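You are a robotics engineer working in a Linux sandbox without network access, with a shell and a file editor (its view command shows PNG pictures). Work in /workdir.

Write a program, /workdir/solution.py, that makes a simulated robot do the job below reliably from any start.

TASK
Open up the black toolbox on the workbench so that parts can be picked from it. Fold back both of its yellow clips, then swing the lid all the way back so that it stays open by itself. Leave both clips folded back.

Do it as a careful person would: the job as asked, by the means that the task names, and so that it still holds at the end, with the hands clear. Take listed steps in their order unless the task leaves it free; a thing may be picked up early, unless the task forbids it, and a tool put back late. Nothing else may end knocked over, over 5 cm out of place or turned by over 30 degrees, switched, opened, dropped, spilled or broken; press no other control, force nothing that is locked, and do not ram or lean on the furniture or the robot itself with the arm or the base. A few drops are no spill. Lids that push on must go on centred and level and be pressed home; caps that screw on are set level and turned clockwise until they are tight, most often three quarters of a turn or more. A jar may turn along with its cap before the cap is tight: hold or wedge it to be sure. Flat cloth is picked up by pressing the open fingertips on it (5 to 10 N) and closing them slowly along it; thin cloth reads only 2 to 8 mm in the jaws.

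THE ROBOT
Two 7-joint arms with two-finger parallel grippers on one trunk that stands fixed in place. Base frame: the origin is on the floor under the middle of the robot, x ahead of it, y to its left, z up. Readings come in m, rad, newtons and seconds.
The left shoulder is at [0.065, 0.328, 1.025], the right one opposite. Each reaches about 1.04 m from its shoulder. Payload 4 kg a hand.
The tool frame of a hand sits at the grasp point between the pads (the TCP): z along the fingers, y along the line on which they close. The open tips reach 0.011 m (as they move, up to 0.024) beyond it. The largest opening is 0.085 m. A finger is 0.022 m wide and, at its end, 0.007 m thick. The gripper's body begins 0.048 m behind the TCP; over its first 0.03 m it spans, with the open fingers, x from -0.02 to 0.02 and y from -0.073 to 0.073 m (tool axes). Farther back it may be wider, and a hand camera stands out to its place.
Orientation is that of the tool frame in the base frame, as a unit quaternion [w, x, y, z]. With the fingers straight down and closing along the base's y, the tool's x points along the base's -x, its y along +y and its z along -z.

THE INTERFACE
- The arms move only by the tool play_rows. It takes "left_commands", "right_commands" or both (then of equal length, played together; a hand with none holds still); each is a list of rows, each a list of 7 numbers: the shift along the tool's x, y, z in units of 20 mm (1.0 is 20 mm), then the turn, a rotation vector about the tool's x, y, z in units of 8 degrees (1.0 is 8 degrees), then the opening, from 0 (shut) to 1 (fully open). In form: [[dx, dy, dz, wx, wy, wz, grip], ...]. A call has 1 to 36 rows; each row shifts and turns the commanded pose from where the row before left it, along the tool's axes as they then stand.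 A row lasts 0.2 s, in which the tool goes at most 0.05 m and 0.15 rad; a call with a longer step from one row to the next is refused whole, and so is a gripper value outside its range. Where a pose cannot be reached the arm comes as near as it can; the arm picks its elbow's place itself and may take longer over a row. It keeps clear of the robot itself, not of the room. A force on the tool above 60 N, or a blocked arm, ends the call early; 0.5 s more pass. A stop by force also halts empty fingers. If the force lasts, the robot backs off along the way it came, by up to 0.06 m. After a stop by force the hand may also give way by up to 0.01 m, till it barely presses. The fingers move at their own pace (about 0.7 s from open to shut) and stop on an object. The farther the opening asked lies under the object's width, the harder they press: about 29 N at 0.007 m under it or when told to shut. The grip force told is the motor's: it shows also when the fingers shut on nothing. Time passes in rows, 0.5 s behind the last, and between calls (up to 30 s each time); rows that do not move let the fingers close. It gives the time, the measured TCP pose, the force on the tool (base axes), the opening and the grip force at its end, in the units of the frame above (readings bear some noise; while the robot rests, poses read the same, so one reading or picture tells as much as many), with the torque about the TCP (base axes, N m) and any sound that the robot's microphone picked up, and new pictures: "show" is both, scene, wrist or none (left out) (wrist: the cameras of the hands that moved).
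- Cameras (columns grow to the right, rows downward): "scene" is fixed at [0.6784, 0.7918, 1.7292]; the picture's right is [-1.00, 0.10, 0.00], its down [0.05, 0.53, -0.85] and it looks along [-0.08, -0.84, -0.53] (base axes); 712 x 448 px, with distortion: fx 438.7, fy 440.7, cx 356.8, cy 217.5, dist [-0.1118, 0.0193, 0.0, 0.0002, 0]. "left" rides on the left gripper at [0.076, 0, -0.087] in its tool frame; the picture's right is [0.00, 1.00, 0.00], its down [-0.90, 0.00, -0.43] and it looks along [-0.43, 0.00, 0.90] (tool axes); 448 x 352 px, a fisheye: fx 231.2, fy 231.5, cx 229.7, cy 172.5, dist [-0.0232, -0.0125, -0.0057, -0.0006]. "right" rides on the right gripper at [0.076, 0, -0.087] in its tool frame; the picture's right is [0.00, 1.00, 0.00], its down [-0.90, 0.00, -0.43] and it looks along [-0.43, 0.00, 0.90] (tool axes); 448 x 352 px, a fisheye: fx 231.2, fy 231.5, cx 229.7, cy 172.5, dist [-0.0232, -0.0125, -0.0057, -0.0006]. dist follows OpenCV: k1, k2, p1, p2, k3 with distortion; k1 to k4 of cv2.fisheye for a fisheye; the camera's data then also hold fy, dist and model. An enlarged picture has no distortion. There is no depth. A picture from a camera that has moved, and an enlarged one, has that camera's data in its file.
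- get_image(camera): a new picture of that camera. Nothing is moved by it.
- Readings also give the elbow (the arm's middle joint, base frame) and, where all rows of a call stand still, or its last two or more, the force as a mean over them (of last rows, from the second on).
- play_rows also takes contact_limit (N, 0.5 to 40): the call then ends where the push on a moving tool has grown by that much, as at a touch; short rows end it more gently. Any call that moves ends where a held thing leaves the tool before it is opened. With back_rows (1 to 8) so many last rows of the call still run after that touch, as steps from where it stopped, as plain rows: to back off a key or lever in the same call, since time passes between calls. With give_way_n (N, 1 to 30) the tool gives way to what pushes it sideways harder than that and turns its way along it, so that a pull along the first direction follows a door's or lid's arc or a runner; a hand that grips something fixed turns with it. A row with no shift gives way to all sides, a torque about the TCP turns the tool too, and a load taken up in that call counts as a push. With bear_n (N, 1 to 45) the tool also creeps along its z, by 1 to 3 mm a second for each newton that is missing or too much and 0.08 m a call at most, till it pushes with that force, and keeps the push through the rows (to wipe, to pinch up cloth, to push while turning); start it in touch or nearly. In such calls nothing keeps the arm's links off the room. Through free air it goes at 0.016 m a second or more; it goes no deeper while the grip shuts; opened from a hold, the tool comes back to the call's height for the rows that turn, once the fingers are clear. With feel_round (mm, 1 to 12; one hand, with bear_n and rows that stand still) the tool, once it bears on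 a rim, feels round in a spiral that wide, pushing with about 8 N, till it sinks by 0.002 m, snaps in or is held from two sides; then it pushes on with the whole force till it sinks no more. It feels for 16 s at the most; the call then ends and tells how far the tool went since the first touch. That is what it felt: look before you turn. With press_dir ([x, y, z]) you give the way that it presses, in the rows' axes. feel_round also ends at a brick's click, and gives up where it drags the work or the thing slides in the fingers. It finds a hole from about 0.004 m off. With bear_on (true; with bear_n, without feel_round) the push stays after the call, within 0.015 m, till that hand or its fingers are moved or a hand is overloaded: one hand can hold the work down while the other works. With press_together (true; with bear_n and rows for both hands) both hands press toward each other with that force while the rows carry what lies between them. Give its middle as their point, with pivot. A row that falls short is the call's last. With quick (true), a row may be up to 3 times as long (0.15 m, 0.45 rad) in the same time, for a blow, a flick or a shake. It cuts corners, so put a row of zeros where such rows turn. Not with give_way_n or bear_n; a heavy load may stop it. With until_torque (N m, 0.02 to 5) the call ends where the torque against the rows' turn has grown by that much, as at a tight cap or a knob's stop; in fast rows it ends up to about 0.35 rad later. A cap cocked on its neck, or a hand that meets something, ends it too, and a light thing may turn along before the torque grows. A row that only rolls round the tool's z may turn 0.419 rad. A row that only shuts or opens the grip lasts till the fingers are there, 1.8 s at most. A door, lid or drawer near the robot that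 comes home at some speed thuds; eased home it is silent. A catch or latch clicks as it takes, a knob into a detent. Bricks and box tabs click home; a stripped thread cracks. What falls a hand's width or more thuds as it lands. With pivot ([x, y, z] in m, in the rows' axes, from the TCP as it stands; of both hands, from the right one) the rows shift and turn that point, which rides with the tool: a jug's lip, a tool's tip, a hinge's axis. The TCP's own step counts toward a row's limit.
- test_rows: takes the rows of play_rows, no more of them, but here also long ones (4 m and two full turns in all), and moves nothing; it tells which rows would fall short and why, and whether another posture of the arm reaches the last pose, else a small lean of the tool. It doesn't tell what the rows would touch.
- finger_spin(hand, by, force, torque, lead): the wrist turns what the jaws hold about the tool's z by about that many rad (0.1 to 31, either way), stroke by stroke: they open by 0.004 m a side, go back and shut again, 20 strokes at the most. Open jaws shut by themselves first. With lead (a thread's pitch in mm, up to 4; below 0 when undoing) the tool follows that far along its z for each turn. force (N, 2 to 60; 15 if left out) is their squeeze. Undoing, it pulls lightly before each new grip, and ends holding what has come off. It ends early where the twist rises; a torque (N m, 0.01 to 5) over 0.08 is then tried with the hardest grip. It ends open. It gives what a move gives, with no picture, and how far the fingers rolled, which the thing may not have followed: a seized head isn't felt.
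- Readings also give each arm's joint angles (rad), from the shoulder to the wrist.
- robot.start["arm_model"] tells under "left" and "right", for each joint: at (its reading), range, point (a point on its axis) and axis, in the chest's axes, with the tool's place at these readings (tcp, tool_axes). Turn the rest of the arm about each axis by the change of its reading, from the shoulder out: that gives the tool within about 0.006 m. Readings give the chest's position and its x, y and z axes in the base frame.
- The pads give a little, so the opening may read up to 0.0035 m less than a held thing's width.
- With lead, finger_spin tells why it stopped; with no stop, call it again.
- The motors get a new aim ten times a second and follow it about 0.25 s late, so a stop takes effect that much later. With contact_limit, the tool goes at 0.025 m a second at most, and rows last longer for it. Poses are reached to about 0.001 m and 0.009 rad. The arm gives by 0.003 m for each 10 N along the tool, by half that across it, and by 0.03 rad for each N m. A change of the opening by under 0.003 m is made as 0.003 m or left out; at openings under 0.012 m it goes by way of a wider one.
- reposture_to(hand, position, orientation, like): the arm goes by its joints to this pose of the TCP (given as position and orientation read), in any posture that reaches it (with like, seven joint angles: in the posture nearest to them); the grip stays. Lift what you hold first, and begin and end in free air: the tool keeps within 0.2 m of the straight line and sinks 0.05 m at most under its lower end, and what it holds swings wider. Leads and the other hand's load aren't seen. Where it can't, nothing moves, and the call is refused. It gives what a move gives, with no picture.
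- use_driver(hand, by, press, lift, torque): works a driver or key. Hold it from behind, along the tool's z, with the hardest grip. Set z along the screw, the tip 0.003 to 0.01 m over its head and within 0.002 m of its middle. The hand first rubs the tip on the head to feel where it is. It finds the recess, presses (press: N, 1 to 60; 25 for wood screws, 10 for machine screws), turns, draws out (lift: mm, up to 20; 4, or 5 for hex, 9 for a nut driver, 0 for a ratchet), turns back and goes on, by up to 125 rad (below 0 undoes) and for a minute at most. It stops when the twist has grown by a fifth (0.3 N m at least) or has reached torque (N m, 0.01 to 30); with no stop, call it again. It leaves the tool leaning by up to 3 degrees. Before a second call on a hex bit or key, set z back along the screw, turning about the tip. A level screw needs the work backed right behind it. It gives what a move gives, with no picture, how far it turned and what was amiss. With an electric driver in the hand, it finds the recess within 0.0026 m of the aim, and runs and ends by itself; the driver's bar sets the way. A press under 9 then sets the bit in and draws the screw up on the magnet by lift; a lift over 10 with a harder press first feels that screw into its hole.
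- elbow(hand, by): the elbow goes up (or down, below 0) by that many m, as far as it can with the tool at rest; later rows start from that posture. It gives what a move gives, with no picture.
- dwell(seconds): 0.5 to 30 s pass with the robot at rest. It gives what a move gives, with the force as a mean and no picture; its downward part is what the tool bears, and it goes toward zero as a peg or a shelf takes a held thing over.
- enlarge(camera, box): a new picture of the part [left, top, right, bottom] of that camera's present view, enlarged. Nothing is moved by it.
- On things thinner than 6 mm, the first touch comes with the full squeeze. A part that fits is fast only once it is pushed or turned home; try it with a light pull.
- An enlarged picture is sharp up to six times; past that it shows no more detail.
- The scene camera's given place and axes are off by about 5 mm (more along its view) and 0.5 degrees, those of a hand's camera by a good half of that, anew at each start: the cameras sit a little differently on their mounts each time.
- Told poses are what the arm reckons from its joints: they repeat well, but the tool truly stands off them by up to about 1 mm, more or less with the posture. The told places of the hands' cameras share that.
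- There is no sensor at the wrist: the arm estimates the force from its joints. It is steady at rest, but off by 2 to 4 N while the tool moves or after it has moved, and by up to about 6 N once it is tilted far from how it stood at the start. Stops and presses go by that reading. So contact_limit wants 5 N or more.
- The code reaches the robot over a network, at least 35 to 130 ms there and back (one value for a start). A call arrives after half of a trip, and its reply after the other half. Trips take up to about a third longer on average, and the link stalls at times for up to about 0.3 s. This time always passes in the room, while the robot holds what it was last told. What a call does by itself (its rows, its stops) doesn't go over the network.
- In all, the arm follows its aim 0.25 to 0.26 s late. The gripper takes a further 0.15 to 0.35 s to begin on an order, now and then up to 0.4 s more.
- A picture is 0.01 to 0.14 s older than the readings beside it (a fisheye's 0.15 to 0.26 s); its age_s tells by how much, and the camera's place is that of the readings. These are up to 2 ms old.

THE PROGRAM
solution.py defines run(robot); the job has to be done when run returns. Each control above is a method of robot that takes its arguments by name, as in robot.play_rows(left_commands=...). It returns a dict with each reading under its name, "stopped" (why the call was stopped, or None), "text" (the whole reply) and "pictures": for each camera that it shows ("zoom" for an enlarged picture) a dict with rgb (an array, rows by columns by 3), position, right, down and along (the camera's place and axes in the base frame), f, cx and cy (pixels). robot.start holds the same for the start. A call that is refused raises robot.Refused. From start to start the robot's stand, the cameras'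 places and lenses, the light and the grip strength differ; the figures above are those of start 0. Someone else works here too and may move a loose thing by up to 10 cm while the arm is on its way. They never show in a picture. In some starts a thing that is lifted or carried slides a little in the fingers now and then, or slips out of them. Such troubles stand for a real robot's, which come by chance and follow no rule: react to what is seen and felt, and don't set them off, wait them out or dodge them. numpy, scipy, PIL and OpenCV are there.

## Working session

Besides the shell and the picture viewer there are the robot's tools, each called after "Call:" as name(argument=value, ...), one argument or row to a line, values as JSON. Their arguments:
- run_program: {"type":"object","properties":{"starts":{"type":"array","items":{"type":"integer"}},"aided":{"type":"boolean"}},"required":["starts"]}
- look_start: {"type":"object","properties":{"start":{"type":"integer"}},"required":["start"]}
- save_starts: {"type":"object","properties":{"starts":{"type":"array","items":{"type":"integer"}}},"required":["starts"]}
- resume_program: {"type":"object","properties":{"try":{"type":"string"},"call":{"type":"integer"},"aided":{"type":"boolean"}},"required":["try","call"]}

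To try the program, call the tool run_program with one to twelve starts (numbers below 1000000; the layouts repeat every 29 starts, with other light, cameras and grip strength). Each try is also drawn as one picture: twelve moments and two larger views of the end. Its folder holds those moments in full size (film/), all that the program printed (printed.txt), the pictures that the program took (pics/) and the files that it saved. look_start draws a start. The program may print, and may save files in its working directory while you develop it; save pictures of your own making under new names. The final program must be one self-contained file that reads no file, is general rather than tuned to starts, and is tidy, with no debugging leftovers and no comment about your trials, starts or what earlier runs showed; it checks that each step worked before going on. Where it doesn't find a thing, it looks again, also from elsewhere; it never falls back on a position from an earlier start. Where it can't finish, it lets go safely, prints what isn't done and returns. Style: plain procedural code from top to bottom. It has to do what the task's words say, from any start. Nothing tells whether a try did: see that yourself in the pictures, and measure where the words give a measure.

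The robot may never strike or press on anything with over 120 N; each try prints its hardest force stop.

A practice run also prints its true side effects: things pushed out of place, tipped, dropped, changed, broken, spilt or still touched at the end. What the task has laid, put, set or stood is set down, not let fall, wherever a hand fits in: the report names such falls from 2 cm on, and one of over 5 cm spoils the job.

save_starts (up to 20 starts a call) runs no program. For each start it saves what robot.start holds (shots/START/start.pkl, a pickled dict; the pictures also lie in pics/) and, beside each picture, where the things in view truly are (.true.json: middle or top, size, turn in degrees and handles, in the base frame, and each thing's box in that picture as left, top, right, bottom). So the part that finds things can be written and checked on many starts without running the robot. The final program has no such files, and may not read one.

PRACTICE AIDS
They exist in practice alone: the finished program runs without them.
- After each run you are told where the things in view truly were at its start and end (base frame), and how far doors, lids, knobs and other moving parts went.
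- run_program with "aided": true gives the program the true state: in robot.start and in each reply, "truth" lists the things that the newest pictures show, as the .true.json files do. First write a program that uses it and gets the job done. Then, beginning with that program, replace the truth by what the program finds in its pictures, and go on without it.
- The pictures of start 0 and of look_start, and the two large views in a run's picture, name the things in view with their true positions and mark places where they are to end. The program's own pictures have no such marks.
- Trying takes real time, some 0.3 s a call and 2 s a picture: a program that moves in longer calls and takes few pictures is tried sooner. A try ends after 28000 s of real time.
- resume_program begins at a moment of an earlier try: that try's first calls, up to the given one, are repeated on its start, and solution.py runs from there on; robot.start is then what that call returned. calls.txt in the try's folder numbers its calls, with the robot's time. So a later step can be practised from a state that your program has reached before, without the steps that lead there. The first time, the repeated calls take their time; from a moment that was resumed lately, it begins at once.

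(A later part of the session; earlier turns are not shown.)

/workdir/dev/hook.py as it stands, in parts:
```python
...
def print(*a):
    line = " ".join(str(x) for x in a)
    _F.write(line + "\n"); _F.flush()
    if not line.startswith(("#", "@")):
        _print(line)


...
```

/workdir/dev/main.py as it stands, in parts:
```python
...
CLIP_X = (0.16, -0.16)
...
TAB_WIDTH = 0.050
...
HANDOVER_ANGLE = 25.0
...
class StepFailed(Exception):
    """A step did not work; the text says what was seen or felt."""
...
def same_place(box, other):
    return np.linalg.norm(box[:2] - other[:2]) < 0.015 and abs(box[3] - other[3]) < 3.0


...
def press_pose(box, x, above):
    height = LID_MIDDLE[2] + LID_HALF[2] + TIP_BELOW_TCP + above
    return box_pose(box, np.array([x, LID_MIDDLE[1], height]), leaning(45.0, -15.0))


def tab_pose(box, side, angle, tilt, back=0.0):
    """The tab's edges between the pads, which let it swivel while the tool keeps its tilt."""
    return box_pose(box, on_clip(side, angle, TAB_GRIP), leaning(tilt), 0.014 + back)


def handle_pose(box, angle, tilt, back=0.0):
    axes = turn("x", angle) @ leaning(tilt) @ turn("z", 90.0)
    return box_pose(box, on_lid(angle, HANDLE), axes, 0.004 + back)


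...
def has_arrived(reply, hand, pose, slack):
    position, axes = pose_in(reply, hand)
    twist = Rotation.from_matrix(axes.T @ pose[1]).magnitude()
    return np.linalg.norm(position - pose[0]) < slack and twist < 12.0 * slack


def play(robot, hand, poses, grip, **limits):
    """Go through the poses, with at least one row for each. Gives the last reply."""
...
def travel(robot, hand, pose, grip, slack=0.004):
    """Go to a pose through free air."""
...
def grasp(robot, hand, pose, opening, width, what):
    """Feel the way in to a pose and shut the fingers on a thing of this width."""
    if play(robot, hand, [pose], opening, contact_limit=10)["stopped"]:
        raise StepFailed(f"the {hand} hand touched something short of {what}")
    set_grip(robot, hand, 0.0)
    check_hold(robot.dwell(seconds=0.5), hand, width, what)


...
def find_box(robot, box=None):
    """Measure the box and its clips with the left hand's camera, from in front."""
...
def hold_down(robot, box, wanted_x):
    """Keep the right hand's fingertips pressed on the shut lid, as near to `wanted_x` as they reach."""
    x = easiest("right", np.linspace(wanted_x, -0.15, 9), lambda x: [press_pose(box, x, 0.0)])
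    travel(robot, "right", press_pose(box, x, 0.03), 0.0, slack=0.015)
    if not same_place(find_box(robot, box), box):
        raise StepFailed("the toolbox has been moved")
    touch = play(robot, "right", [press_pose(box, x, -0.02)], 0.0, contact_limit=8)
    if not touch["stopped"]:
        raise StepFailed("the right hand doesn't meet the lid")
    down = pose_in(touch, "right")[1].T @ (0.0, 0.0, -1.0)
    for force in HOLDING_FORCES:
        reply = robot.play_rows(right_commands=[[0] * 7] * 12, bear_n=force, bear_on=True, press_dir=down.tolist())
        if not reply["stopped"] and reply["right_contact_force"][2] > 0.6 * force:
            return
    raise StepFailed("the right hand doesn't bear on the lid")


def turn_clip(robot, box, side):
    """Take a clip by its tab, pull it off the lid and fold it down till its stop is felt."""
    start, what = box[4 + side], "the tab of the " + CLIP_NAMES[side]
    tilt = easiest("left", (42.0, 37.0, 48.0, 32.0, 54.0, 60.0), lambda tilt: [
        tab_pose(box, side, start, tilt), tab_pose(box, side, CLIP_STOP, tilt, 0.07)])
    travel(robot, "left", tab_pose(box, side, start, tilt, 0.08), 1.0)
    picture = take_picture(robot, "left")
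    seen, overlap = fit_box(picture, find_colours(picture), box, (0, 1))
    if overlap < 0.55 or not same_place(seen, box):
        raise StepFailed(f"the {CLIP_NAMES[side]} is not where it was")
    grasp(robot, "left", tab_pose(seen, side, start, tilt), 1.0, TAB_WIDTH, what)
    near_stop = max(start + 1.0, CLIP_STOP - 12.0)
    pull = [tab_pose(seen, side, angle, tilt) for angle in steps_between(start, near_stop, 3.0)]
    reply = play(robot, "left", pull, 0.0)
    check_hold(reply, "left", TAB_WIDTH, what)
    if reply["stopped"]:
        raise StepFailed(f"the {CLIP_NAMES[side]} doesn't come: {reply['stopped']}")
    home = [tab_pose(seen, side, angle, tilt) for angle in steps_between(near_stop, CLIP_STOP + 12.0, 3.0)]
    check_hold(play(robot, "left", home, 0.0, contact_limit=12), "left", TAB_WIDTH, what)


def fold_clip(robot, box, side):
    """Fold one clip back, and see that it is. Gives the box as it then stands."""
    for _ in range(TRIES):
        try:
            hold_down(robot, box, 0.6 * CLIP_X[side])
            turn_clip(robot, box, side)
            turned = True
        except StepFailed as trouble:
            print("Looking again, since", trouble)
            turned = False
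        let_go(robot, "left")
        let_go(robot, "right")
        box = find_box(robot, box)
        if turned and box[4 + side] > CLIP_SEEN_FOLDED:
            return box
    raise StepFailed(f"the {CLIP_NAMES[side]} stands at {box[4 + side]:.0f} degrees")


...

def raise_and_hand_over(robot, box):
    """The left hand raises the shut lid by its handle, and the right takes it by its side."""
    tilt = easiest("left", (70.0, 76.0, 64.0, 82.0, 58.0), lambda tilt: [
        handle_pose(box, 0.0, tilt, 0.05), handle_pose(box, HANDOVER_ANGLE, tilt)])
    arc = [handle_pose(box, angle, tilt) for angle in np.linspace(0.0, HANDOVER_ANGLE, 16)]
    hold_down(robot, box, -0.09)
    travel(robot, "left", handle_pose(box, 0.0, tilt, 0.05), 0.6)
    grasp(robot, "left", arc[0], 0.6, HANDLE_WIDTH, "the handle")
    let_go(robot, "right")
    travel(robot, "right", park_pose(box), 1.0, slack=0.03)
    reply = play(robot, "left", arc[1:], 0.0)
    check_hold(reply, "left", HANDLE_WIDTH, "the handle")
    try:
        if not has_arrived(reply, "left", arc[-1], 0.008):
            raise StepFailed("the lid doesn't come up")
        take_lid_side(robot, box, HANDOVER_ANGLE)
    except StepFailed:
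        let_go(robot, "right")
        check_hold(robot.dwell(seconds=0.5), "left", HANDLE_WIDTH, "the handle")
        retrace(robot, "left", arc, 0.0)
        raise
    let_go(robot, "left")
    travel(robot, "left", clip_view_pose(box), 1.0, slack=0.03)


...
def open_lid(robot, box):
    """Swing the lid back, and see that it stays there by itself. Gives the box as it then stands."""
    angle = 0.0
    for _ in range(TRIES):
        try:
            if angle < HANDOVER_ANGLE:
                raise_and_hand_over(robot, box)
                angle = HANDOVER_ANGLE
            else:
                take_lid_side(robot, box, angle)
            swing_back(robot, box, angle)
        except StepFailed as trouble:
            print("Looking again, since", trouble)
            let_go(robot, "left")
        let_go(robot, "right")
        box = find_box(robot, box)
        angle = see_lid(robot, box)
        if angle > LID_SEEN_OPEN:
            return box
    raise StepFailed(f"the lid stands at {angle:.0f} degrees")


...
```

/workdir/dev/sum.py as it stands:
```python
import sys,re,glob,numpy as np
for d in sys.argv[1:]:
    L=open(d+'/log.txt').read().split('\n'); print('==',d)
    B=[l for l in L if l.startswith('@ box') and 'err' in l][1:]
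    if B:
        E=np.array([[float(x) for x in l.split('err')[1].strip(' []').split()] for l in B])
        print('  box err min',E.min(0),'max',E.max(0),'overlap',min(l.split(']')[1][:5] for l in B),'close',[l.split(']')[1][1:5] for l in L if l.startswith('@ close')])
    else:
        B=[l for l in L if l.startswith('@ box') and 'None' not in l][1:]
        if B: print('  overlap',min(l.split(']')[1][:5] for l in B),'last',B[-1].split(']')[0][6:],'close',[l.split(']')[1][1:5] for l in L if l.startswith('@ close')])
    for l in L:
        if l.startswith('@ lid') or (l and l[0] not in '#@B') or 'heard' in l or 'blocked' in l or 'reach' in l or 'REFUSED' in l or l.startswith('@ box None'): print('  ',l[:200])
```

```bash
cd /workdir && for d in runs/016_*; do echo $d; grep -h -E "raise_and_hand_over l 15|raise_and_hand_over>grasp>set_grip|take_lid_side>grasp>set_grip|swing_back r 1[01]" $d/log.txt | sed -E 's/q \[[^]]*\]//; s/^# [0-9]+ [0-9]+s //; s/raise_and_hand_over/rho/' | cut -c1-130; done; python3 -c "
import sys; sys.path.insert(0,'dev')
from main import *
for t in (70,76,64): print(handle_pose(np.zeros(6),0,t)[0].round(4),handle_pose(np.zeros(6),25,t)[0].round(4))"
```

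```text
runs/016_start10
rho>grasp>set_grip l 1 [0.    0.029 0.085] F [ 1. -4.  6.] w 0.0116  [100. 100.  -0.] 
open_lid>rho l 15 [ 0.    -0.012  0.21 ] F [ 0.  2. -0.] w 0.0116  [100.  100.   24.5] 
take_lid_side>grasp>set_grip r 1 [-0.209 -0.124  0.158] F [ 0.  3. -4.] w 0.0583  [100.  100.   24.7] 
open_lid>swing_back r 11 [-0.209 -0.361  0.227] F [-2.  8. -3.] w 0.0675  [100. 100. 105.] 
runs/016_start11
rho>grasp>set_grip l 1 [0.001 0.027 0.088] F [ 2. -2.  4.] w 0.0117  [100. 100.  -0.] 
open_lid>rho l 15 [ 0.001 -0.01   0.208] F [ 0.  9. -0.] w 0.0117  [100.  100.   22.8] 
take_lid_side>grasp>set_grip r 1 [-0.21  -0.123  0.159] F [-2.  3.  1.] w 0.0593  [100.  100.   23.1] 
open_lid>swing_back r 11 [-0.21  -0.367  0.225] F [-1.  1.  2.] w 0.0663  [100. 100. 105.] 
runs/016_start12
rho>grasp>set_grip l 1 [0.    0.029 0.086] F [ 1.  0. -0.] w 0.0115  [100. 100.  -0.] 
open_lid>rho l 15 [-0.    -0.011  0.209] F [-0.  7. -1.] w 0.0115  [100.  100.   23.4] 
take_lid_side>grasp>set_grip r 1 [-0.21  -0.122  0.158] F [-2. -0.  2.] w 0.0588  [100.  100.   23.8] 
open_lid>swing_back r 11 [-0.209 -0.366  0.224] F [-0.  1.  2.] w 0.0665  [100. 100. 105.] 
runs/016_start13
rho>grasp>set_grip l 1 [0.    0.028 0.086] F [-1.  0.  2.] w 0.0116  [100. 100.  -0.] 
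open_lid>rho l 15 [ 0.001 -0.012  0.211] F [ 1.  7. -2.] w 0.0116  [100.  100.   24.2] 
take_lid_side>grasp>set_grip r 1 [-0.211 -0.124  0.158] F [ 2. -2. -1.] w 0.0584  [100.  100.   24.5] 
open_lid>swing_back r 11 [-0.209 -0.364  0.225] F [ 5.  0. -0.] w 0.0668  [100. 100. 105.] 
runs/016_start14
rho>grasp>set_grip l 1 [-0.     0.027  0.091] F [ 0. -0.  9.] w 0.0115  [100. 100.  -0.] 
open_lid>rho l 15 [ 0.    -0.008  0.207] F [-2.  9.  1.] w 0.0112  [100. 100.  23.] 
take_lid_side>grasp>set_grip r 1 [-0.21  -0.124  0.159] F [-8. -1. -1.] w 0.059  [100. 100.  23.] 
open_lid>swing_back r 11 [-0.208 -0.359  0.226] F [-8.  7.  2.] w 0.0673  [100. 100. 105.] 
runs/016_start15
rho>grasp>set_grip l 1 [-0.     0.03   0.083] F [-4. -1.  1.] w 0.0116  [100. 100.  -0.] 
open_lid>rho l 15 [-0.    -0.013  0.211] F [-3.  2. -1.] w 0.0116  [100.  100.   24.6] 
take_lid_side>grasp>set_grip r 1 [-0.211 -0.124  0.158] F [-3.  0.  0.] w 0.0583  [100.  100.   24.9] 
open_lid>swing_back r 11 [-0.209 -0.366  0.224] F [-0. -1.  2.] w 0.0664  [100. 100. 105.] 
runs/016_start16
rho>grasp>set_grip l 1 [0.    0.029 0.084] F [ 3. -1.  3.] w 0.0116  [100. 100.  -0.] 
open_lid>rho l 15 [-0.    -0.013  0.211] F [-2.  3. -1.] w 0.0116  [100.  100.   24.9] 
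take_lid_side>grasp>set_grip r 1 [-0.21  -0.123  0.158] F [-2.  4. -1.] w 0.0584  [100.  100.   25.1] 
open_lid>swing_back r 11 [-0.21  -0.363  0.226] F [-4.  5.  1.] w 0.0668  [100. 100. 105.] 
runs/016_start3
rho>grasp>set_grip l 1 [-0.001  0.029  0.085] F [-2. -6.  5.] w 0.0115  [100. 100.  -0.] 
open_lid>rho l 15 [-0.001 -0.011  0.21 ] F [-5.  1. -1.] w 0.0115  [100.  100.   24.4] 
take_lid_side>grasp>set_grip r 1 [-0.212 -0.122  0.156] F [-6.  0. -2.] w 0.0583  [100. 100.  25.] 
open_lid>swing_back r 11 [-0.21  -0.358  0.228] F [-6.  5.  6.] w 0.0672  [100. 100. 105.] 
[-0.      0.0298  0.0834] [-0.     -0.0132  0.2125]
[-0.      0.0299  0.083 ] [-0.     -0.0129  0.2122]
[-0.      0.0296  0.0838] [-0.     -0.0135  0.2128]
```

```bash
cd /workdir && python3 - <<'EOF'
s=open('dev/main.py').read()
def rep(old,new):
    global s
    assert s.count(old)==1,(s.count(old),old); s=s.replace(old,new)
rep('''    """Keep the right hand's fingertips pressed on the shut lid, as near to `wanted_x` as they reach."""
''','''    """Keep the right hand's fingertips pressed on the shut lid, as near to `wanted_x` as they reach.

    Gives the box as last seen, and the correction to it by the height at which the lid is felt.
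    """
''')
rep('''    if not same_place(find_box(robot, box), box):
        raise StepFailed("the toolbox has been moved")
    touch = play(robot, "right", [press_pose(box, x, -0.02)], 0.0, contact_limit=8)
    if not touch["stopped"]:
        raise StepFailed("the right hand doesn't meet the lid")
''','''    seen = find_box(robot, box)
    if not same_place(seen, box):
        raise StepFailed("the toolbox has been moved")
    touch = play(robot, "right", [press_pose(box, x, -0.025)], 0.0, contact_limit=8)
    if not touch["stopped"]:
        raise StepFailed("the right hand doesn't meet the lid")
''')
rep('''        if not reply["stopped"] and reply["right_contact_force"][2] > 0.6 * force:
            return
''','''        rise = reply["right_position"][2] - press_pose(seen, x, 0.0)[0][2]
        if not reply["stopped"] and reply["right_contact_force"][2] > 0.6 * force and abs(rise) < 0.025:
            return seen, np.array([0.0, 0.0, rise, 0.0, 0.0, 0.0])
''')
rep('def turn_clip(robot, box, side):','def turn_clip(robot, box, correction, side):')
rep('''    grasp(robot, "left", tab_pose(seen, side, start, tilt), 1.0, TAB_WIDTH, what)
''','''    seen = seen + correction
    grasp(robot, "left", tab_pose(seen, side, start, tilt), 1.0, TAB_WIDTH, what)
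''')
rep('''            hold_down(robot, box, 0.6 * CLIP_X[side])
            turn_clip(robot, box, side)
''','''            box, correction = hold_down(robot, box, 0.6 * CLIP_X[side])
            turn_clip(robot, box, correction, side)
''')
rep('''    """The left hand raises the shut lid by its handle, and the right takes it by its side."""
''','''    """The left hand takes the held-down lid by its handle and raises it; the right takes its side."""
''')
rep('''    hold_down(robot, box, -0.09)
    travel(robot, "left", handle_pose''','''    travel(robot, "left", handle_pose''')
rep('''        if not has_arrived(reply, "left", arc[-1], 0.008):''','''        if not has_arrived(reply, "left", arc[-1], 0.012):''')
rep('''            if angle < HANDOVER_ANGLE:
                raise_and_hand_over(robot, box)
''','''            if angle < HANDOVER_ANGLE:
                box, correction = hold_down(robot, box, -0.09)
                box = box + correction
                raise_and_hand_over(robot, box)
''')
open('dev/main.py','w').write(s)
EOF
cat dev/main.py dev/hook.py > solution.py
```

```text
(no output)
```

Call:
run_program(
  starts=[14,11,12,3,17,18,19,20],
  aided=true,
)

```text
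start 14: the program ran to its end; ended at 242 s after 126 calls; force stops 0; side effects: none; picture: runs/018_start14/film.png
truly, at the start (base frame, m): near toolbox left clip middle [0.733, 0.201, 0.995], turned to 0.0 degrees (shut 0.0, open 100.0); near toolbox right clip middle [0.506, -0.026, 0.995], turned to 0.0 degrees (shut 0.0, open 100.0); near toolbox lid middle [0.728, -0.021, 1.031], turned to -0.0 degrees (shut 0.0, open 105.0)
truly, at the end (base frame, m): near toolbox left clip middle [0.713, 0.225, 0.931], turned to 100.0 degrees (shut 0.0, open 100.0); near toolbox right clip middle [0.486, 0.0, 0.931], turned to 100.0 degrees (shut 0.0, open 100.0); near toolbox lid middle [0.875, -0.165, 1.129], turned to 105.0 degrees (shut 0.0, open 105.0)
truly, parts that move: near toolbox left clip turns from 0 (shut) to 100 (open) degrees: 0 at the start, 0 to 100 on the way, 100 at the end; near toolbox right clip turns from 0 (shut) to 100 (open) degrees: 0 at the start, 0 to 100 on the way, 100 at the end; near toolbox lid turns from 0 (shut) to 105 (open) degrees: -0 at the start, -0 to 105 on the way, 105 at the end
Both clips are folded back and the lid stands open.

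start 11: the program ran to its end; ended at 231 s after 122 calls; force stops 0; side effects: none; picture: runs/018_start11/film.png
truly, at the start (base frame, m): near toolbox left clip middle [0.768, 0.165, 0.995], turned to 0.0 degrees (shut 0.0, open 100.0); near toolbox right clip middle [0.542, -0.061, 0.995], turned to 0.0 degrees (shut 0.0, open 100.0); near toolbox lid middle [0.763, -0.056, 1.031], turned to -0.0 degrees (shut 0.0, open 105.0)
truly, at the end (base frame, m): near toolbox left clip middle [0.755, 0.191, 0.931], turned to 100.0 degrees (shut 0.0, open 100.0); near toolbox right clip middle [0.526, -0.032, 0.931], turned to 100.0 degrees (shut 0.0, open 100.0); near toolbox lid middle [0.913, -0.201, 1.129], turned to 105.0 degrees (shut 0.0, open 105.0)
truly, parts that move: near toolbox left clip turns from 0 (shut) to 100 (open) degrees: 0 at the start, 0 to 100 on the way, 100 at the end; near toolbox right clip turns from 0 (shut) to 100 (open) degrees: 0 at the start, 0 to 100 on the way, 100 at the end; near toolbox lid turns from 0 (shut) to 105 (open) degrees: -0 at the start, -0 to 105 on the way, 105 at the end
Both clips are folded back and the lid stands open.

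start 12: the program ran to its end; ended at 234 s after 122 calls; force stops 0; side effects: none; picture: runs/018_start12/film.png
truly, at the start (base frame, m): near toolbox left clip middle [0.839, 0.165, 0.995], turned to 0.0 degrees (shut 0.0, open 100.0); near toolbox right clip middle [0.612, -0.061, 0.995], turned to 0.0 degrees (shut 0.0, open 100.0); near toolbox lid middle [0.834, -0.056, 1.031], turned to -0.0 degrees (shut 0.0, open 105.0)
truly, at the end (base frame, m): near toolbox left clip middle [0.818, 0.187, 0.931], turned to 100.0 degrees (shut 0.0, open 100.0); near toolbox right clip middle [0.593, -0.041, 0.931], turned to 100.0 degrees (shut 0.0, open 100.0); near toolbox lid middle [0.983, -0.202, 1.129], turned to 105.0 degrees (shut 0.0, open 105.0)
truly, parts that move: near toolbox left clip turns from 0 (shut) to 100 (open) degrees: 0 at the start, 0 to 100 on the way, 100 at the end; near toolbox right clip turns from 0 (shut) to 100 (open) degrees: 0 at the start, 0 to 100 on the way, 100 at the end; near toolbox lid turns from 0 (shut) to 105 (open) degrees: -0 at the start, -0 to 105 on the way, 105 at the end
Both clips are folded back and the lid stands open.

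start 3: the program ran to its end; ended at 243 s after 122 calls; force stops 0; side effects: none; picture: runs/018_start3/film.png
truly, at the start (base frame, m): near toolbox left clip middle [0.768, 0.165, 0.995], turned to 0.0 degrees (shut 0.0, open 100.0); near toolbox right clip middle [0.542, -0.061, 0.995], turned to 0.0 degrees (shut 0.0, open 100.0); near toolbox lid middle [0.763, -0.056, 1.031], turned to -0.0 degrees (shut 0.0, open 105.0)
truly, at the end (base frame, m): near toolbox left clip middle [0.746, 0.188, 0.931], turned to 100.0 degrees (shut 0.0, open 100.0); near toolbox right clip middle [0.523, -0.042, 0.931], turned to 100.0 degrees (shut 0.0, open 100.0); near toolbox lid middle [0.914, -0.2, 1.129], turned to 105.0 degrees (shut 0.0, open 105.0)
truly, parts that move: near toolbox left clip turns from 0 (shut) to 100 (open) degrees: 0 at the start, 0 to 100 on the way, 100 at the end; near toolbox right clip turns from 0 (shut) to 100 (open) degrees: 0 at the start, 0 to 100 on the way, 100 at the end; near toolbox lid turns from 0 (shut) to 105 (open) degrees: -0 at the start, -0 to 105 on the way, 105 at the end
Both clips are folded back and the lid stands open.

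start 17: the program ran to its end; ended at 238 s after 122 calls; force stops 0; side effects: none; picture: runs/018_start17/film.png
truly, at the start (base frame, m): near toolbox left clip middle [0.768, 0.165, 0.995], turned to 0.0 degrees (shut 0.0, open 100.0); near toolbox right clip middle [0.542, -0.061, 0.995], turned to 0.0 degrees (shut 0.0, open 100.0); near toolbox lid middle [0.763, -0.056, 1.031], turned to -0.0 degrees (shut 0.0, open 105.0)
truly, at the end (base frame, m): near toolbox left clip middle [0.743, 0.19, 0.931], turned to 100.0 degrees (shut 0.0, open 100.0); near toolbox right clip middle [0.52, -0.039, 0.931], turned to 100.0 degrees (shut 0.0, open 100.0); near toolbox lid middle [0.911, -0.198, 1.129], turned to 105.0 degrees (shut 0.0, open 105.0)
truly, parts that move: near toolbox left clip turns from 0 (shut) to 100 (open) degrees: 0 at the start, 0 to 100 on the way, 100 at the end; near toolbox right clip turns from 0 (shut) to 100 (open) degrees: 0 at the start, 0 to 100 on the way, 100 at the end; near toolbox lid turns from 0 (shut) to 105 (open) degrees: -0 at the start, -0 to 105 on the way, 105 at the end
Both clips are folded back and the lid stands open.

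start 18: the program ran to its end; ended at 238 s after 122 calls; force stops 0; side effects: none; picture: runs/018_start18/film.png
truly, at the start (base frame, m): near toolbox left clip middle [0.733, 0.201, 0.995], turned to 0.0 degrees (shut 0.0, open 100.0); near toolbox right clip middle [0.506, -0.026, 0.995], turned to 0.0 degrees (shut 0.0, open 100.0); near toolbox lid middle [0.728, -0.021, 1.031], turned to -0.0 degrees (shut 0.0, open 105.0)
truly, at the end (base frame, m): near toolbox left clip middle [0.717, 0.227, 0.931], turned to 100.0 degrees (shut 0.0, open 100.0); near toolbox right clip middle [0.487, 0.005, 0.931], turned to 100.0 degrees (shut 0.0, open 100.0); near toolbox lid middle [0.874, -0.165, 1.129], turned to 105.0 degrees (shut 0.0, open 105.0)
truly, parts that move: near toolbox left clip turns from 0 (shut) to 100 (open) degrees: 0 at the start, 0 to 100 on the way, 100 at the end; near toolbox right clip turns from 0 (shut) to 100 (open) degrees: 0 at the start, 0 to 100 on the way, 100 at the end; near toolbox lid turns from 0 (shut) to 105 (open) degrees: -0 at the start, -0 to 105 on the way, 105 at the end
Both clips are folded back and the lid stands open.

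start 19: the program ran to its end; ended at 244 s after 122 calls; force stops 0; side effects: none; picture: runs/018_start19/film.png
truly, at the start (base frame, m): near toolbox left clip middle [0.768, 0.165, 0.995], turned to 0.0 degrees (shut 0.0, open 100.0); near toolbox right clip middle [0.542, -0.061, 0.995], turned to 0.0 degrees (shut 0.0, open 100.0); near toolbox lid middle [0.763, -0.056, 1.031], turned to -0.0 degrees (shut 0.0, open 105.0)
truly, at the end (base frame, m): near toolbox left clip middle [0.748, 0.193, 0.931], turned to 100.0 degrees (shut 0.0, open 100.0); near toolbox right clip middle [0.521, -0.033, 0.931], turned to 100.0 degrees (shut 0.0, open 100.0); near toolbox lid middle [0.91, -0.198, 1.129], turned to 105.0 degrees (shut 0.0, open 105.0)
truly, parts that move: near toolbox left clip turns from 0 (shut) to 100 (open) degrees: 0 at the start, 0 to 100 on the way, 100 at the end; near toolbox right clip turns from 0 (shut) to 100 (open) degrees: 0 at the start, 0 to 100 on the way, 100 at the end; near toolbox lid turns from 0 (shut) to 105 (open) degrees: -0 at the start, -0 to 105 on the way, 105 at the end
Both clips are folded back and the lid stands open.

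start 20: the program ran to its end; ended at 240 s after 122 calls; force stops 0; side effects: none; picture: runs/018_start20/film.png
truly, at the start (base frame, m): near toolbox left clip middle [0.733, 0.201, 0.995], turned to 0.0 degrees (shut 0.0, open 100.0); near toolbox right clip middle [0.506, -0.026, 0.995], turned to 0.0 degrees (shut 0.0, open 100.0); near toolbox lid middle [0.728, -0.021, 1.031], turned to -0.0 degrees (shut 0.0, open 105.0)
truly, at the end (base frame, m): near toolbox left clip middle [0.713, 0.228, 0.931], turned to 100.0 degrees (shut 0.0, open 100.0); near toolbox right clip middle [0.484, 0.004, 0.931], turned to 100.0 degrees (shut 0.0, open 100.0); near toolbox lid middle [0.872, -0.164, 1.129], turned to 105.0 degrees (shut 0.0, open 105.0)
truly, parts that move: near toolbox left clip turns from 0 (shut) to 100 (open) degrees: 0 at the start, 0 to 100 on the way, 100 at the end; near toolbox right clip turns from 0 (shut) to 100 (open) degrees: 0 at the start, 0 to 100 on the way, 100 at the end; near toolbox lid turns from 0 (shut) to 105 (open) degrees: -0 at the start, -0 to 105 on the way, 105 at the end
Both clips are folded back and the lid stands open.
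```

```bash
cd /workdir && python3 dev/sum.py runs/018_* | cut -c1-200; for d in runs/018_*; do echo $d; grep -h -E "raise_and_hand_over l 15|turn_clip|swing_back r 1[01]" $d/log.txt | sed -E 's/q \[[^]]*\]//; s/^# [0-9]+ [0-9]+s //; s/raise_and_hand_over/rho/; s/fold_clip>//' | cut -c1-110; done
```

```text
== runs/018_start11
  box err min [ 1.6  4.3 -5.7 -0.9 -4.2 -2.2] max [ 2.2  5.5 -4.4  0.2  2.5  1.7] overlap  0.91 close ['0.86', '0.78']
   @ lid_angle 105.0 105.0 0.53
== runs/018_start12
  box err min [-6.1  4.3 -4.5 -0.6 -4.4 -1.7] max [-5.3  5.2 -2.3  0.4  3.9  1.6] overlap  0.91 close ['0.84', '0.79']
   @ lid_angle 104.0 105.0 0.57
== runs/018_start14
  box err min [ -1.   -6.7 -10.6  -1.2  -6.1  -3.1] max [-0.3 -5.6 -9.5 -0.2  2.5  1.8] overlap  0.91 close ['0.87', '0.75']
   @ lid_angle 103.0 105.0 0.62
== runs/018_start17
  box err min [-5.1 -1.9 -1.9 -0.8 -4.6 -2.1] max [-3.9 -1.4  0.3  0.2  3.8  1.7] overlap  0.91 close ['0.86', '0.81']
   @ lid_angle 105.0 105.0 0.48
== runs/018_start18
  box err min [ 2.4 -4.4 -3.2 -1.5 -2.6 -2.4] max [ 3.3 -3.4 -0.9 -0.7  2.9  3.9] overlap  0.92 close ['0.80', '0.72']
   @ lid_angle 103.0 105.0 0.57
== runs/018_start19
  box err min [ -0.8  -8.7  -6.5  -0.8  -7.6 -10.6] max [ 0.9 -4.6 -1.   0.6  1.9  1.6] overlap  0.86 close ['0.86', '0.84']
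   @ lid_angle 103.0 105.0 0.60
== runs/018_start20
  box err min [ 0.3  0.8  0.1 -1.  -6.7 -3.5] max [1.  2.  1.9 0.4 2.3 0. ] overlap  0.89 close ['0.81', '0.76']
   @ lid_angle 102.0 105.0 0.55
== runs/018_start3
  box err min [ -3.   -4.4  -5.2  -0.5 -12.7  -3.8] max [-1.2 -2.5 -3.2  1.9  2.1  0.8] overlap  0.85 close ['0.85', '0.84']
   @ lid_angle 105.0 105.0 0.61
runs/018_start11
turn_clip>travel l 9 [0.159 0.083 0.157] F [ 1.  1. -0.] w 0.0853  [ 0.  0. -0.] 
turn_clip>grasp l 3 [0.161 0.033 0.106] F [ 1.  3. -0.] w 0.0853  [ 0.  0. -0.] 
turn_clip>grasp>set_grip l 1 [0.158 0.033 0.107] F [-4.  2.  0.] w 0.0499  [-0.  0. -0.] 
turn_clip l 29 [0.158 0.105 0.003] F [-6.  4.  1.] w 0.0499  [84.5  0.  -0. ] 
turn_clip l 8 [ 0.161  0.095 -0.022] F [1. 1. 3.] w 0.0499  [100.   0.  -0.] stopped in row 8 (left hand): the
turn_clip>travel l 12 [-0.159  0.08   0.157] F [ 1.  2. -0.] w 0.0853  [100.   0.  -0.] 
turn_clip>grasp l 3 [-0.159  0.028  0.107] F [1. 2. 0.] w 0.0853  [100.   0.  -0.] 
turn_clip>grasp>set_grip l 1 [-0.162  0.029  0.108] F [-0.  1.  0.] w 0.0499  [100.   0.  -0.] 
turn_clip l 30 [-0.156  0.105  0.003] F [-1.  8.  2.] w 0.0499  [100.  85.  -0.] 
turn_clip l 8 [-0.158  0.093 -0.02 ] F [-3. -1.  1.] w 0.0499  [100.   99.9  -0. ] stopped in row 7 (left hand
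open_lid>rho l 15 [ 0.001 -0.013  0.219] F [ 4.  3. -2.] w 0.0117  [100.  100.   24.6] 
open_lid>swing_back r 11 [-0.209 -0.366  0.232] F [-2.  1.  2.] w 0.0663  [100. 100. 105.] 
runs/018_start12
turn_clip>travel l 9 [0.16  0.086 0.157] F [-0.  1. -2.] w 0.0852  [ 0.  0. -0.] 
turn_clip>grasp l 4 [0.16  0.033 0.101] F [-1.  2. -2.] w 0.0852  [ 0.  0. -0.] 
turn_clip>grasp>set_grip l 1 [0.164 0.034 0.102] F [ 3. -1. -1.] w 0.0499  [ 0.  0. -0.] 
turn_clip l 29 [0.163 0.106 0.   ] F [ 5. 10. -2.] w 0.0499  [84.1  0.  -0. ] 
turn_clip l 8 [ 0.164  0.096 -0.025] F [ 2.  1. -0.] w 0.0499  [100.   0.  -0.] stopped in row 8 (left hand): 
turn_clip>travel l 12 [-0.159  0.08   0.158] F [ 0.  2. -2.] w 0.0852  [100.   0.  -0.] 
turn_clip>grasp l 4 [-0.16   0.028  0.104] F [-0.  1. -2.] w 0.0852  [100.   0.  -0.] 
turn_clip>grasp>set_grip l 1 [-0.155  0.029  0.105] F [ 4.  1. -1.] w 0.0499  [100.   0.  -0.] 
turn_clip l 30 [-0.156  0.102  0.002] F [7. 5. 0.] w 0.0499  [100.   84.6  -0. ] 
turn_clip l 8 [-0.157  0.094 -0.022] F [-2. -0. -2.] w 0.0499  [100.   99.8  -0. ] stopped in row 7 (left hand
open_lid>rho l 15 [-0.001 -0.012  0.213] F [-4.  6. -4.] w 0.0115  [100.  100.   23.9] 
open_lid>swing_back r 11 [-0.208 -0.365  0.228] F [-0. -1.  2.] w 0.0665  [100. 100. 105.] 
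runs/018_start14
turn_clip>travel l 9 [0.16  0.083 0.158] F [ 0.  1. -2.] w 0.0853  [ 0.  0. -0.] 
turn_clip>grasp l 3 [0.162 0.035 0.11 ] F [-1.  0. -1.] w 0.0853  [ 0.  0. -0.] 
turn_clip>grasp>set_grip l 1 [0.161 0.036 0.11 ] F [-3.  0. -1.] w 0.05  [ 0.  0. -0.] 
turn_clip l 29 [0.159 0.103 0.012] F [-6. -1.  5.] w 0.05  [87.4  0.  -0. ] 
turn_clip l 8 [ 0.16   0.098 -0.007] F [-2. -1. -0.] w 0.05  [100.   0.  -0.] stopped in row 7 (left hand): th
turn_clip>travel l 13 [-0.16   0.076  0.164] F [ 1.  1. -1.] w 0.0853  [100.   0.  -0.] 
turn_clip>grasp l 3 [-0.158  0.03   0.111] F [-0. -0. -2.] w 0.0853  [100.   0.  -0.] 
turn_clip>grasp>set_grip l 1 [-0.159  0.03   0.11 ] F [-4.  2. -1.] w 0.05  [100.  -0.  -0.] 
turn_clip l 29 [-0.16   0.099  0.014] F [-8.  0.  3.] w 0.05  [100.   85.5  -0. ] 
turn_clip l 8 [-0.158  0.094 -0.008] F [-5.  4.  1.] w 0.05  [100. 100.  -0.] stopped in row 7 (left hand): th
open_lid>rho l 15 [-0.    -0.014  0.223] F [-3.  4. -3.] w 0.0115  [100.  100.   26.1] 
open_lid>swing_back r 11 [-0.209 -0.361  0.238] F [-8.  5.  3.] w 0.067  [100. 100. 105.] 
runs/018_start17
turn_clip>travel l 9 [0.161 0.086 0.158] F [ 0.  3. -1.] w 0.0853  [ 0.  0. -0.] 
turn_clip>grasp l 4 [0.16  0.034 0.1  ] F [1. 1. 0.] w 0.0853  [ 0.  0. -0.] 
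turn_clip>grasp>set_grip l 1 [0.164 0.034 0.102] F [ 6. -1.  1.] w 0.0499  [ 0.  0. -0.] 
turn_clip l 29 [0.161 0.104 0.   ] F [ 1. 11.  4.] w 0.0499  [87.1  0.  -0. ] 
turn_clip l 8 [ 0.163  0.097 -0.018] F [-0.  3.  3.] w 0.0499  [100.   0.  -0.] stopped in row 6 (left hand): 
turn_clip>travel l 12 [-0.16   0.081  0.159] F [1. 1. 0.] w 0.0853  [100.   0.  -0.] 
turn_clip>grasp l 4 [-0.157  0.027  0.103] F [-0.  2.  1.] w 0.0853  [100.   0.  -0.] 
turn_clip>grasp>set_grip l 1 [-0.156  0.027  0.103] F [ 2. -1.  1.] w 0.0499  [100.   0.  -0.] 
turn_clip l 30 [-0.156  0.098  0.006] F [1. 3. 4.] w 0.0499  [100.   85.6  -0. ] 
turn_clip l 8 [-0.157  0.093 -0.016] F [1. 1. 3.] w 0.0499  [100.   99.8  -0. ] stopped in row 6 (left hand): 
open_lid>rho l 15 [ 0.001 -0.014  0.213] F [ 3.  4. -2.] w 0.0117  [100.  100.   25.3] 
open_lid>swing_back r 11 [-0.209 -0.364  0.228] F [-5.  6.  0.] w 0.0668  [100. 100. 105.] 
runs/018_start18
turn_clip>travel l 9 [0.159 0.085 0.158] F [-0.  2. -1.] w 0.0853  [ 0.  0. -0.] 
turn_clip>grasp l 3 [0.162 0.036 0.103] F [ 1.  1. -0.] w 0.0853  [ 0.  0. -0.] 
turn_clip>grasp>set_grip l 1 [0.157 0.035 0.104] F [-8.  4.  2.] w 0.05  [-0.  0. -0.] 
turn_clip l 29 [0.158 0.101 0.005] F [-10.  -1.   4.] w 0.05  [87.1  0.  -0. ] 
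turn_clip l 8 [ 0.16   0.096 -0.014] F [-4. -0. -1.] w 0.05  [100.   0.  -0.] stopped in row 7 (left hand): th
turn_clip>travel l 12 [-0.159  0.078  0.162] F [-0.  0. -1.] w 0.0853  [100.   0.  -0.] 
turn_clip>grasp l 4 [-0.161  0.029  0.103] F [-0.  3. -1.] w 0.0853  [100.   0.  -0.] 
turn_clip>grasp>set_grip l 1 [-0.164  0.029  0.103] F [-1.  2.  1.] w 0.05  [100.   0.  -0.] 
turn_clip l 29 [-0.162  0.098  0.004] F [-11.   5.   3.] w 0.05  [100.   85.1  -0. ] 
turn_clip l 8 [-0.161  0.092 -0.018] F [-1.  1. -2.] w 0.05  [100. 100.  -0.] stopped in row 7 (left hand): th
open_lid>rho l 15 [ 0.002 -0.014  0.215] F [ 2.  5. -2.] w 0.0115  [100.  100.   25.6] 
open_lid>swing_back r 11 [-0.209 -0.365  0.228] F [2. 2. 1.] w 0.0665  [100. 100. 105.] 
runs/018_start19
turn_clip>travel l 9 [0.16  0.083 0.158] F [-1. -1. -2.] w 0.0851  [ 0.  0. -0.] 
turn_clip>grasp l 4 [0.158 0.031 0.101] F [ 1. -1. -1.] w 0.0851  [ 0.  0. -0.] 
turn_clip>grasp>set_grip l 1 [0.16  0.031 0.102] F [ 3. -4. -1.] w 0.0502  [ 0.  0. -0.] 
turn_clip l 29 [0.158 0.106 0.002] F [-2.  7.  4.] w 0.0502  [90.9  0.  -0. ] 
turn_clip l 8 [ 0.162  0.097 -0.009] F [ 2. -4. -1.] w 0.0502  [99.4  0.  -0. ] stopped in row 5 (left hand): 
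turn_clip>travel l 12 [-0.159  0.082  0.158] F [-1. -2. -1.] w 0.0851  [99.6  0.  -0. ] 
turn_clip>grasp l 4 [-0.159  0.03   0.102] F [-0. -2. -2.] w 0.0851  [99.7  0.  -0. ] 
turn_clip>grasp>set_grip l 1 [-0.159  0.03   0.101] F [-0.  0. -2.] w 0.0502  [99.7 -0.  -0. ] 
turn_clip l 29 [-0.157  0.101  0.003] F [3. 2. 4.] w 0.0502  [99.9 89.5 -0. ] 
turn_clip l 8 [-0.158  0.098 -0.012] F [ 3. -1. -1.] w 0.0502  [ 99.9 100.   -0. ] stopped in row 5 (left hand
open_lid>rho l 15 [ 0.001 -0.014  0.219] F [ 0.  3. -3.] w 0.0118  [100. 100.  26.] 
open_lid>swing_back r 11 [-0.209 -0.361  0.234] F [-1. 10.  4.] w 0.0673  [100. 100. 105.] 
runs/018_start20
turn_clip>travel l 9 [0.161 0.084 0.157] F [ 1. -0. -1.] w 0.0851  [ 0.  0. -0.] 
turn_clip>grasp l 4 [0.16  0.031 0.099] F [ 0. -1.  1.] w 0.0851  [ 0.  0. -0.] 
turn_clip>grasp>set_grip l 1 [0.159 0.031 0.1  ] F [-3.  1.  2.] w 0.0502  [ 0.  0. -0.] 
turn_clip l 29 [ 0.158  0.1   -0.001] F [-8.  1.  4.] w 0.0502  [86.2  0.  -0. ] 
turn_clip l 8 [ 0.159  0.094 -0.021] F [-1. -3.  1.] w 0.0502  [100.   0.  -0.] stopped in row 7 (left hand): 
turn_clip>travel l 13 [-0.159  0.073  0.163] F [1. 0. 0.] w 0.0851  [100.   0.  -0.] 
turn_clip>grasp l 4 [-0.159  0.024  0.101] F [ 1. -2.  0.] w 0.0851  [100.   0.  -0.] 
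turn_clip>grasp>set_grip l 1 [-0.161  0.024  0.102] F [-3. -5.  0.] w 0.0502  [100.   0.  -0.] 
turn_clip l 30 [-0.158  0.097  0.001] F [-5.  0.  5.] w 0.0502  [100.   86.4  -0. ] 
turn_clip l 8 [-0.158  0.091 -0.019] F [ 0. -2.  2.] w 0.0502  [100. 100.  -0.] stopped in row 7 (left hand): 
open_lid>rho l 15 [ 0.    -0.012  0.211] F [-1.  3. -2.] w 0.0116  [100.  100.   24.5] 
open_lid>swing_back r 11 [-0.209 -0.365  0.226] F [-1.  0.  2.] w 0.066  [100. 100. 105.] 
runs/018_start3
turn_clip>travel l 9 [0.161 0.083 0.157] F [-1. -2.  2.] w 0.0852  [ 0.  0. -0.] 
turn_clip>grasp l 4 [0.16  0.032 0.1  ] F [-1. -3.  0.] w 0.0852  [ 0.  0. -0.] 
turn_clip>grasp>set_grip l 1 [0.161 0.032 0.101] F [ 3. -2.  2.] w 0.0499  [ 0.  0. -0.] 
turn_clip l 29 [0.16  0.099 0.003] F [ 1. -5.  7.] w 0.0499  [88.4  0.  -0. ] 
turn_clip l 8 [ 0.16   0.094 -0.013] F [ 1. -2.  3.] w 0.0499  [100.   0.  -0.] stopped in row 6 (left hand): 
turn_clip>travel l 12 [-0.16   0.082  0.158] F [-1. -2.  0.] w 0.0852  [100.   0.  -0.] 
turn_clip>grasp l 4 [-0.158  0.03   0.102] F [-1. -0.  2.] w 0.0852  [100.   0.  -0.] 
turn_clip>grasp>set_grip l 1 [-0.157  0.031  0.102] F [1. 1. 4.] w 0.0499  [100.  -0.  -0.] 
turn_clip l 30 [-0.156  0.1    0.005] F [ 3. -6.  7.] w 0.0499  [100.   86.6  -0. ] 
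turn_clip l 8 [-0.156  0.095 -0.014] F [-2. -1.  1.] w 0.0499  [100.   99.9  -0. ] stopped in row 7 (left hand
open_lid>rho l 15 [-0.001 -0.013  0.216] F [-4.  1. -0.] w 0.0115  [100.  100.   25.2] 
open_lid>swing_back r 11 [-0.209 -0.36   0.232] F [-6.  5.  6.] w 0.0672  [100. 100. 105.] 
```

View /workdir/runs/018_start20/film.png

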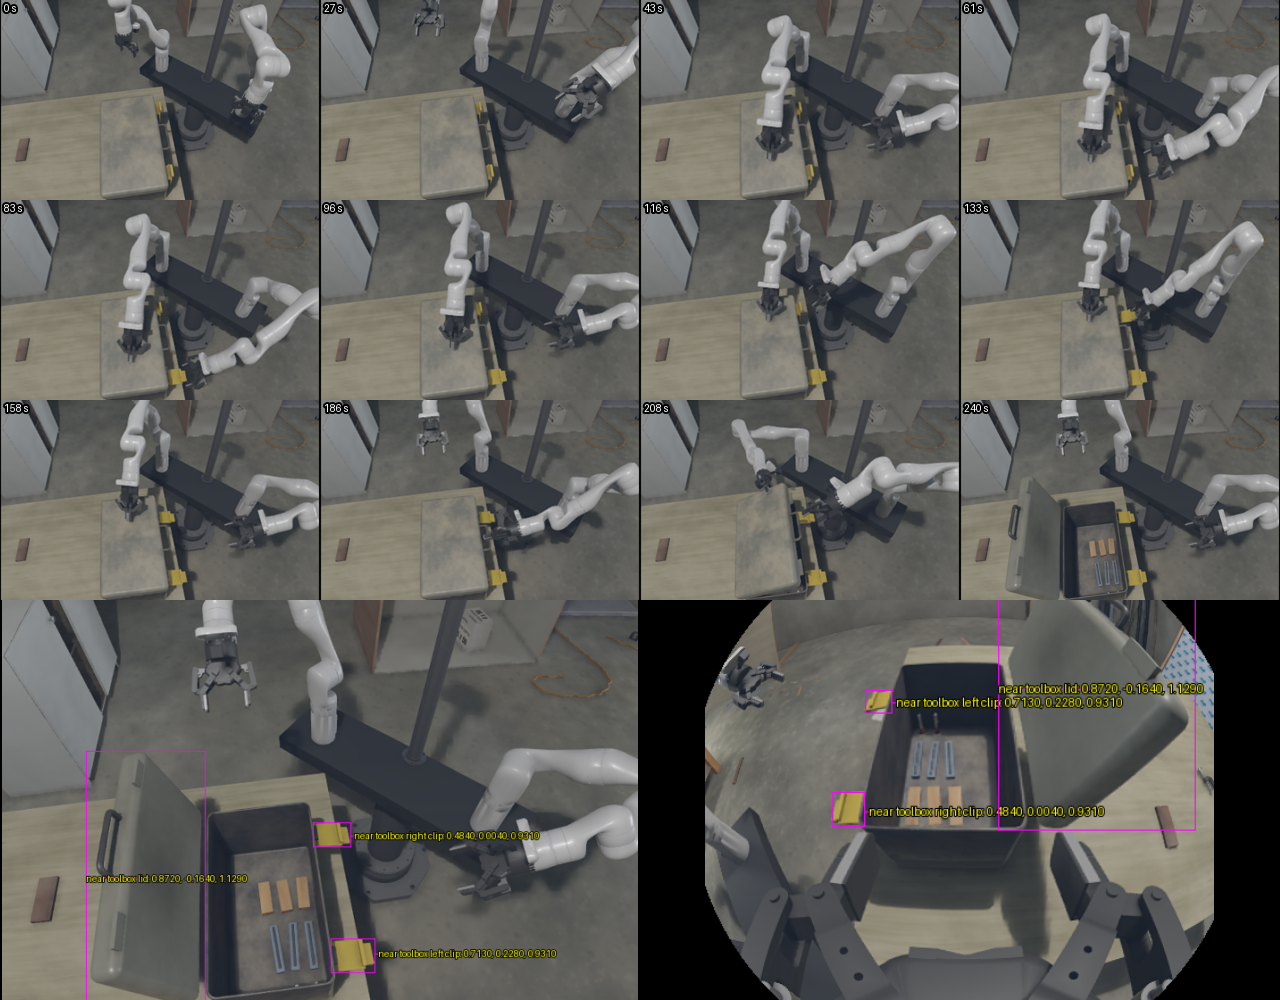

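```bash
cd /workdir && for d in runs/013_start9 runs/014_start*; do echo $d; ls $d | grep -v img_ | tr '\n' ' '; grep -h -E "swing_back r|see_lid|lid_angle" $d/log.txt $d/printed.txt 2>/dev/null | sed -E 's/q \[[^]]*\]//; s/^# [0-9]+ [0-9]+s //' | cut -c1-120; done; grep -h "@ lid_angle" runs/01[5-8]*/log.txt | sort | cut -d' ' -f3,4 | uniq -c
```

```text
runs/013_start9
calls.txt film film.png printed.txt solution.py runs/014_start3
calls.txt film film.png log.txt pics printed.txt solution.py runs/014_start6
calls.txt film film.png log.txt pics printed.txt solution.py runs/014_start8
calls.txt film film.png log.txt pics printed.txt solution.py runs/014_start9
calls.txt film film.png log.txt pics printed.txt solution.py open_lid>swing_back r 23 [-0.211 -0.335  0.236] F [ 2. -1. -1.] w 0.067  [100.  100.   99.2] 
open_lid>swing_back r 11 [-0.209 -0.36   0.226] F [2. 5. 3.] w 0.0677  [100. 100. 105.] 
see_lid>travel r 10 [-0.35 -0.18  0.3 ] F [ 1.  1. -0.] w 0.0853  [100. 100. 105.] 
@ lid_angle 105.0 105.0 0.54
      5 0.0 -0.0
      1 1.0 -0.0
      2 102.0 105.0
      5 103.0 105.0
      4 104.0 105.0
     13 105.0 105.0
```

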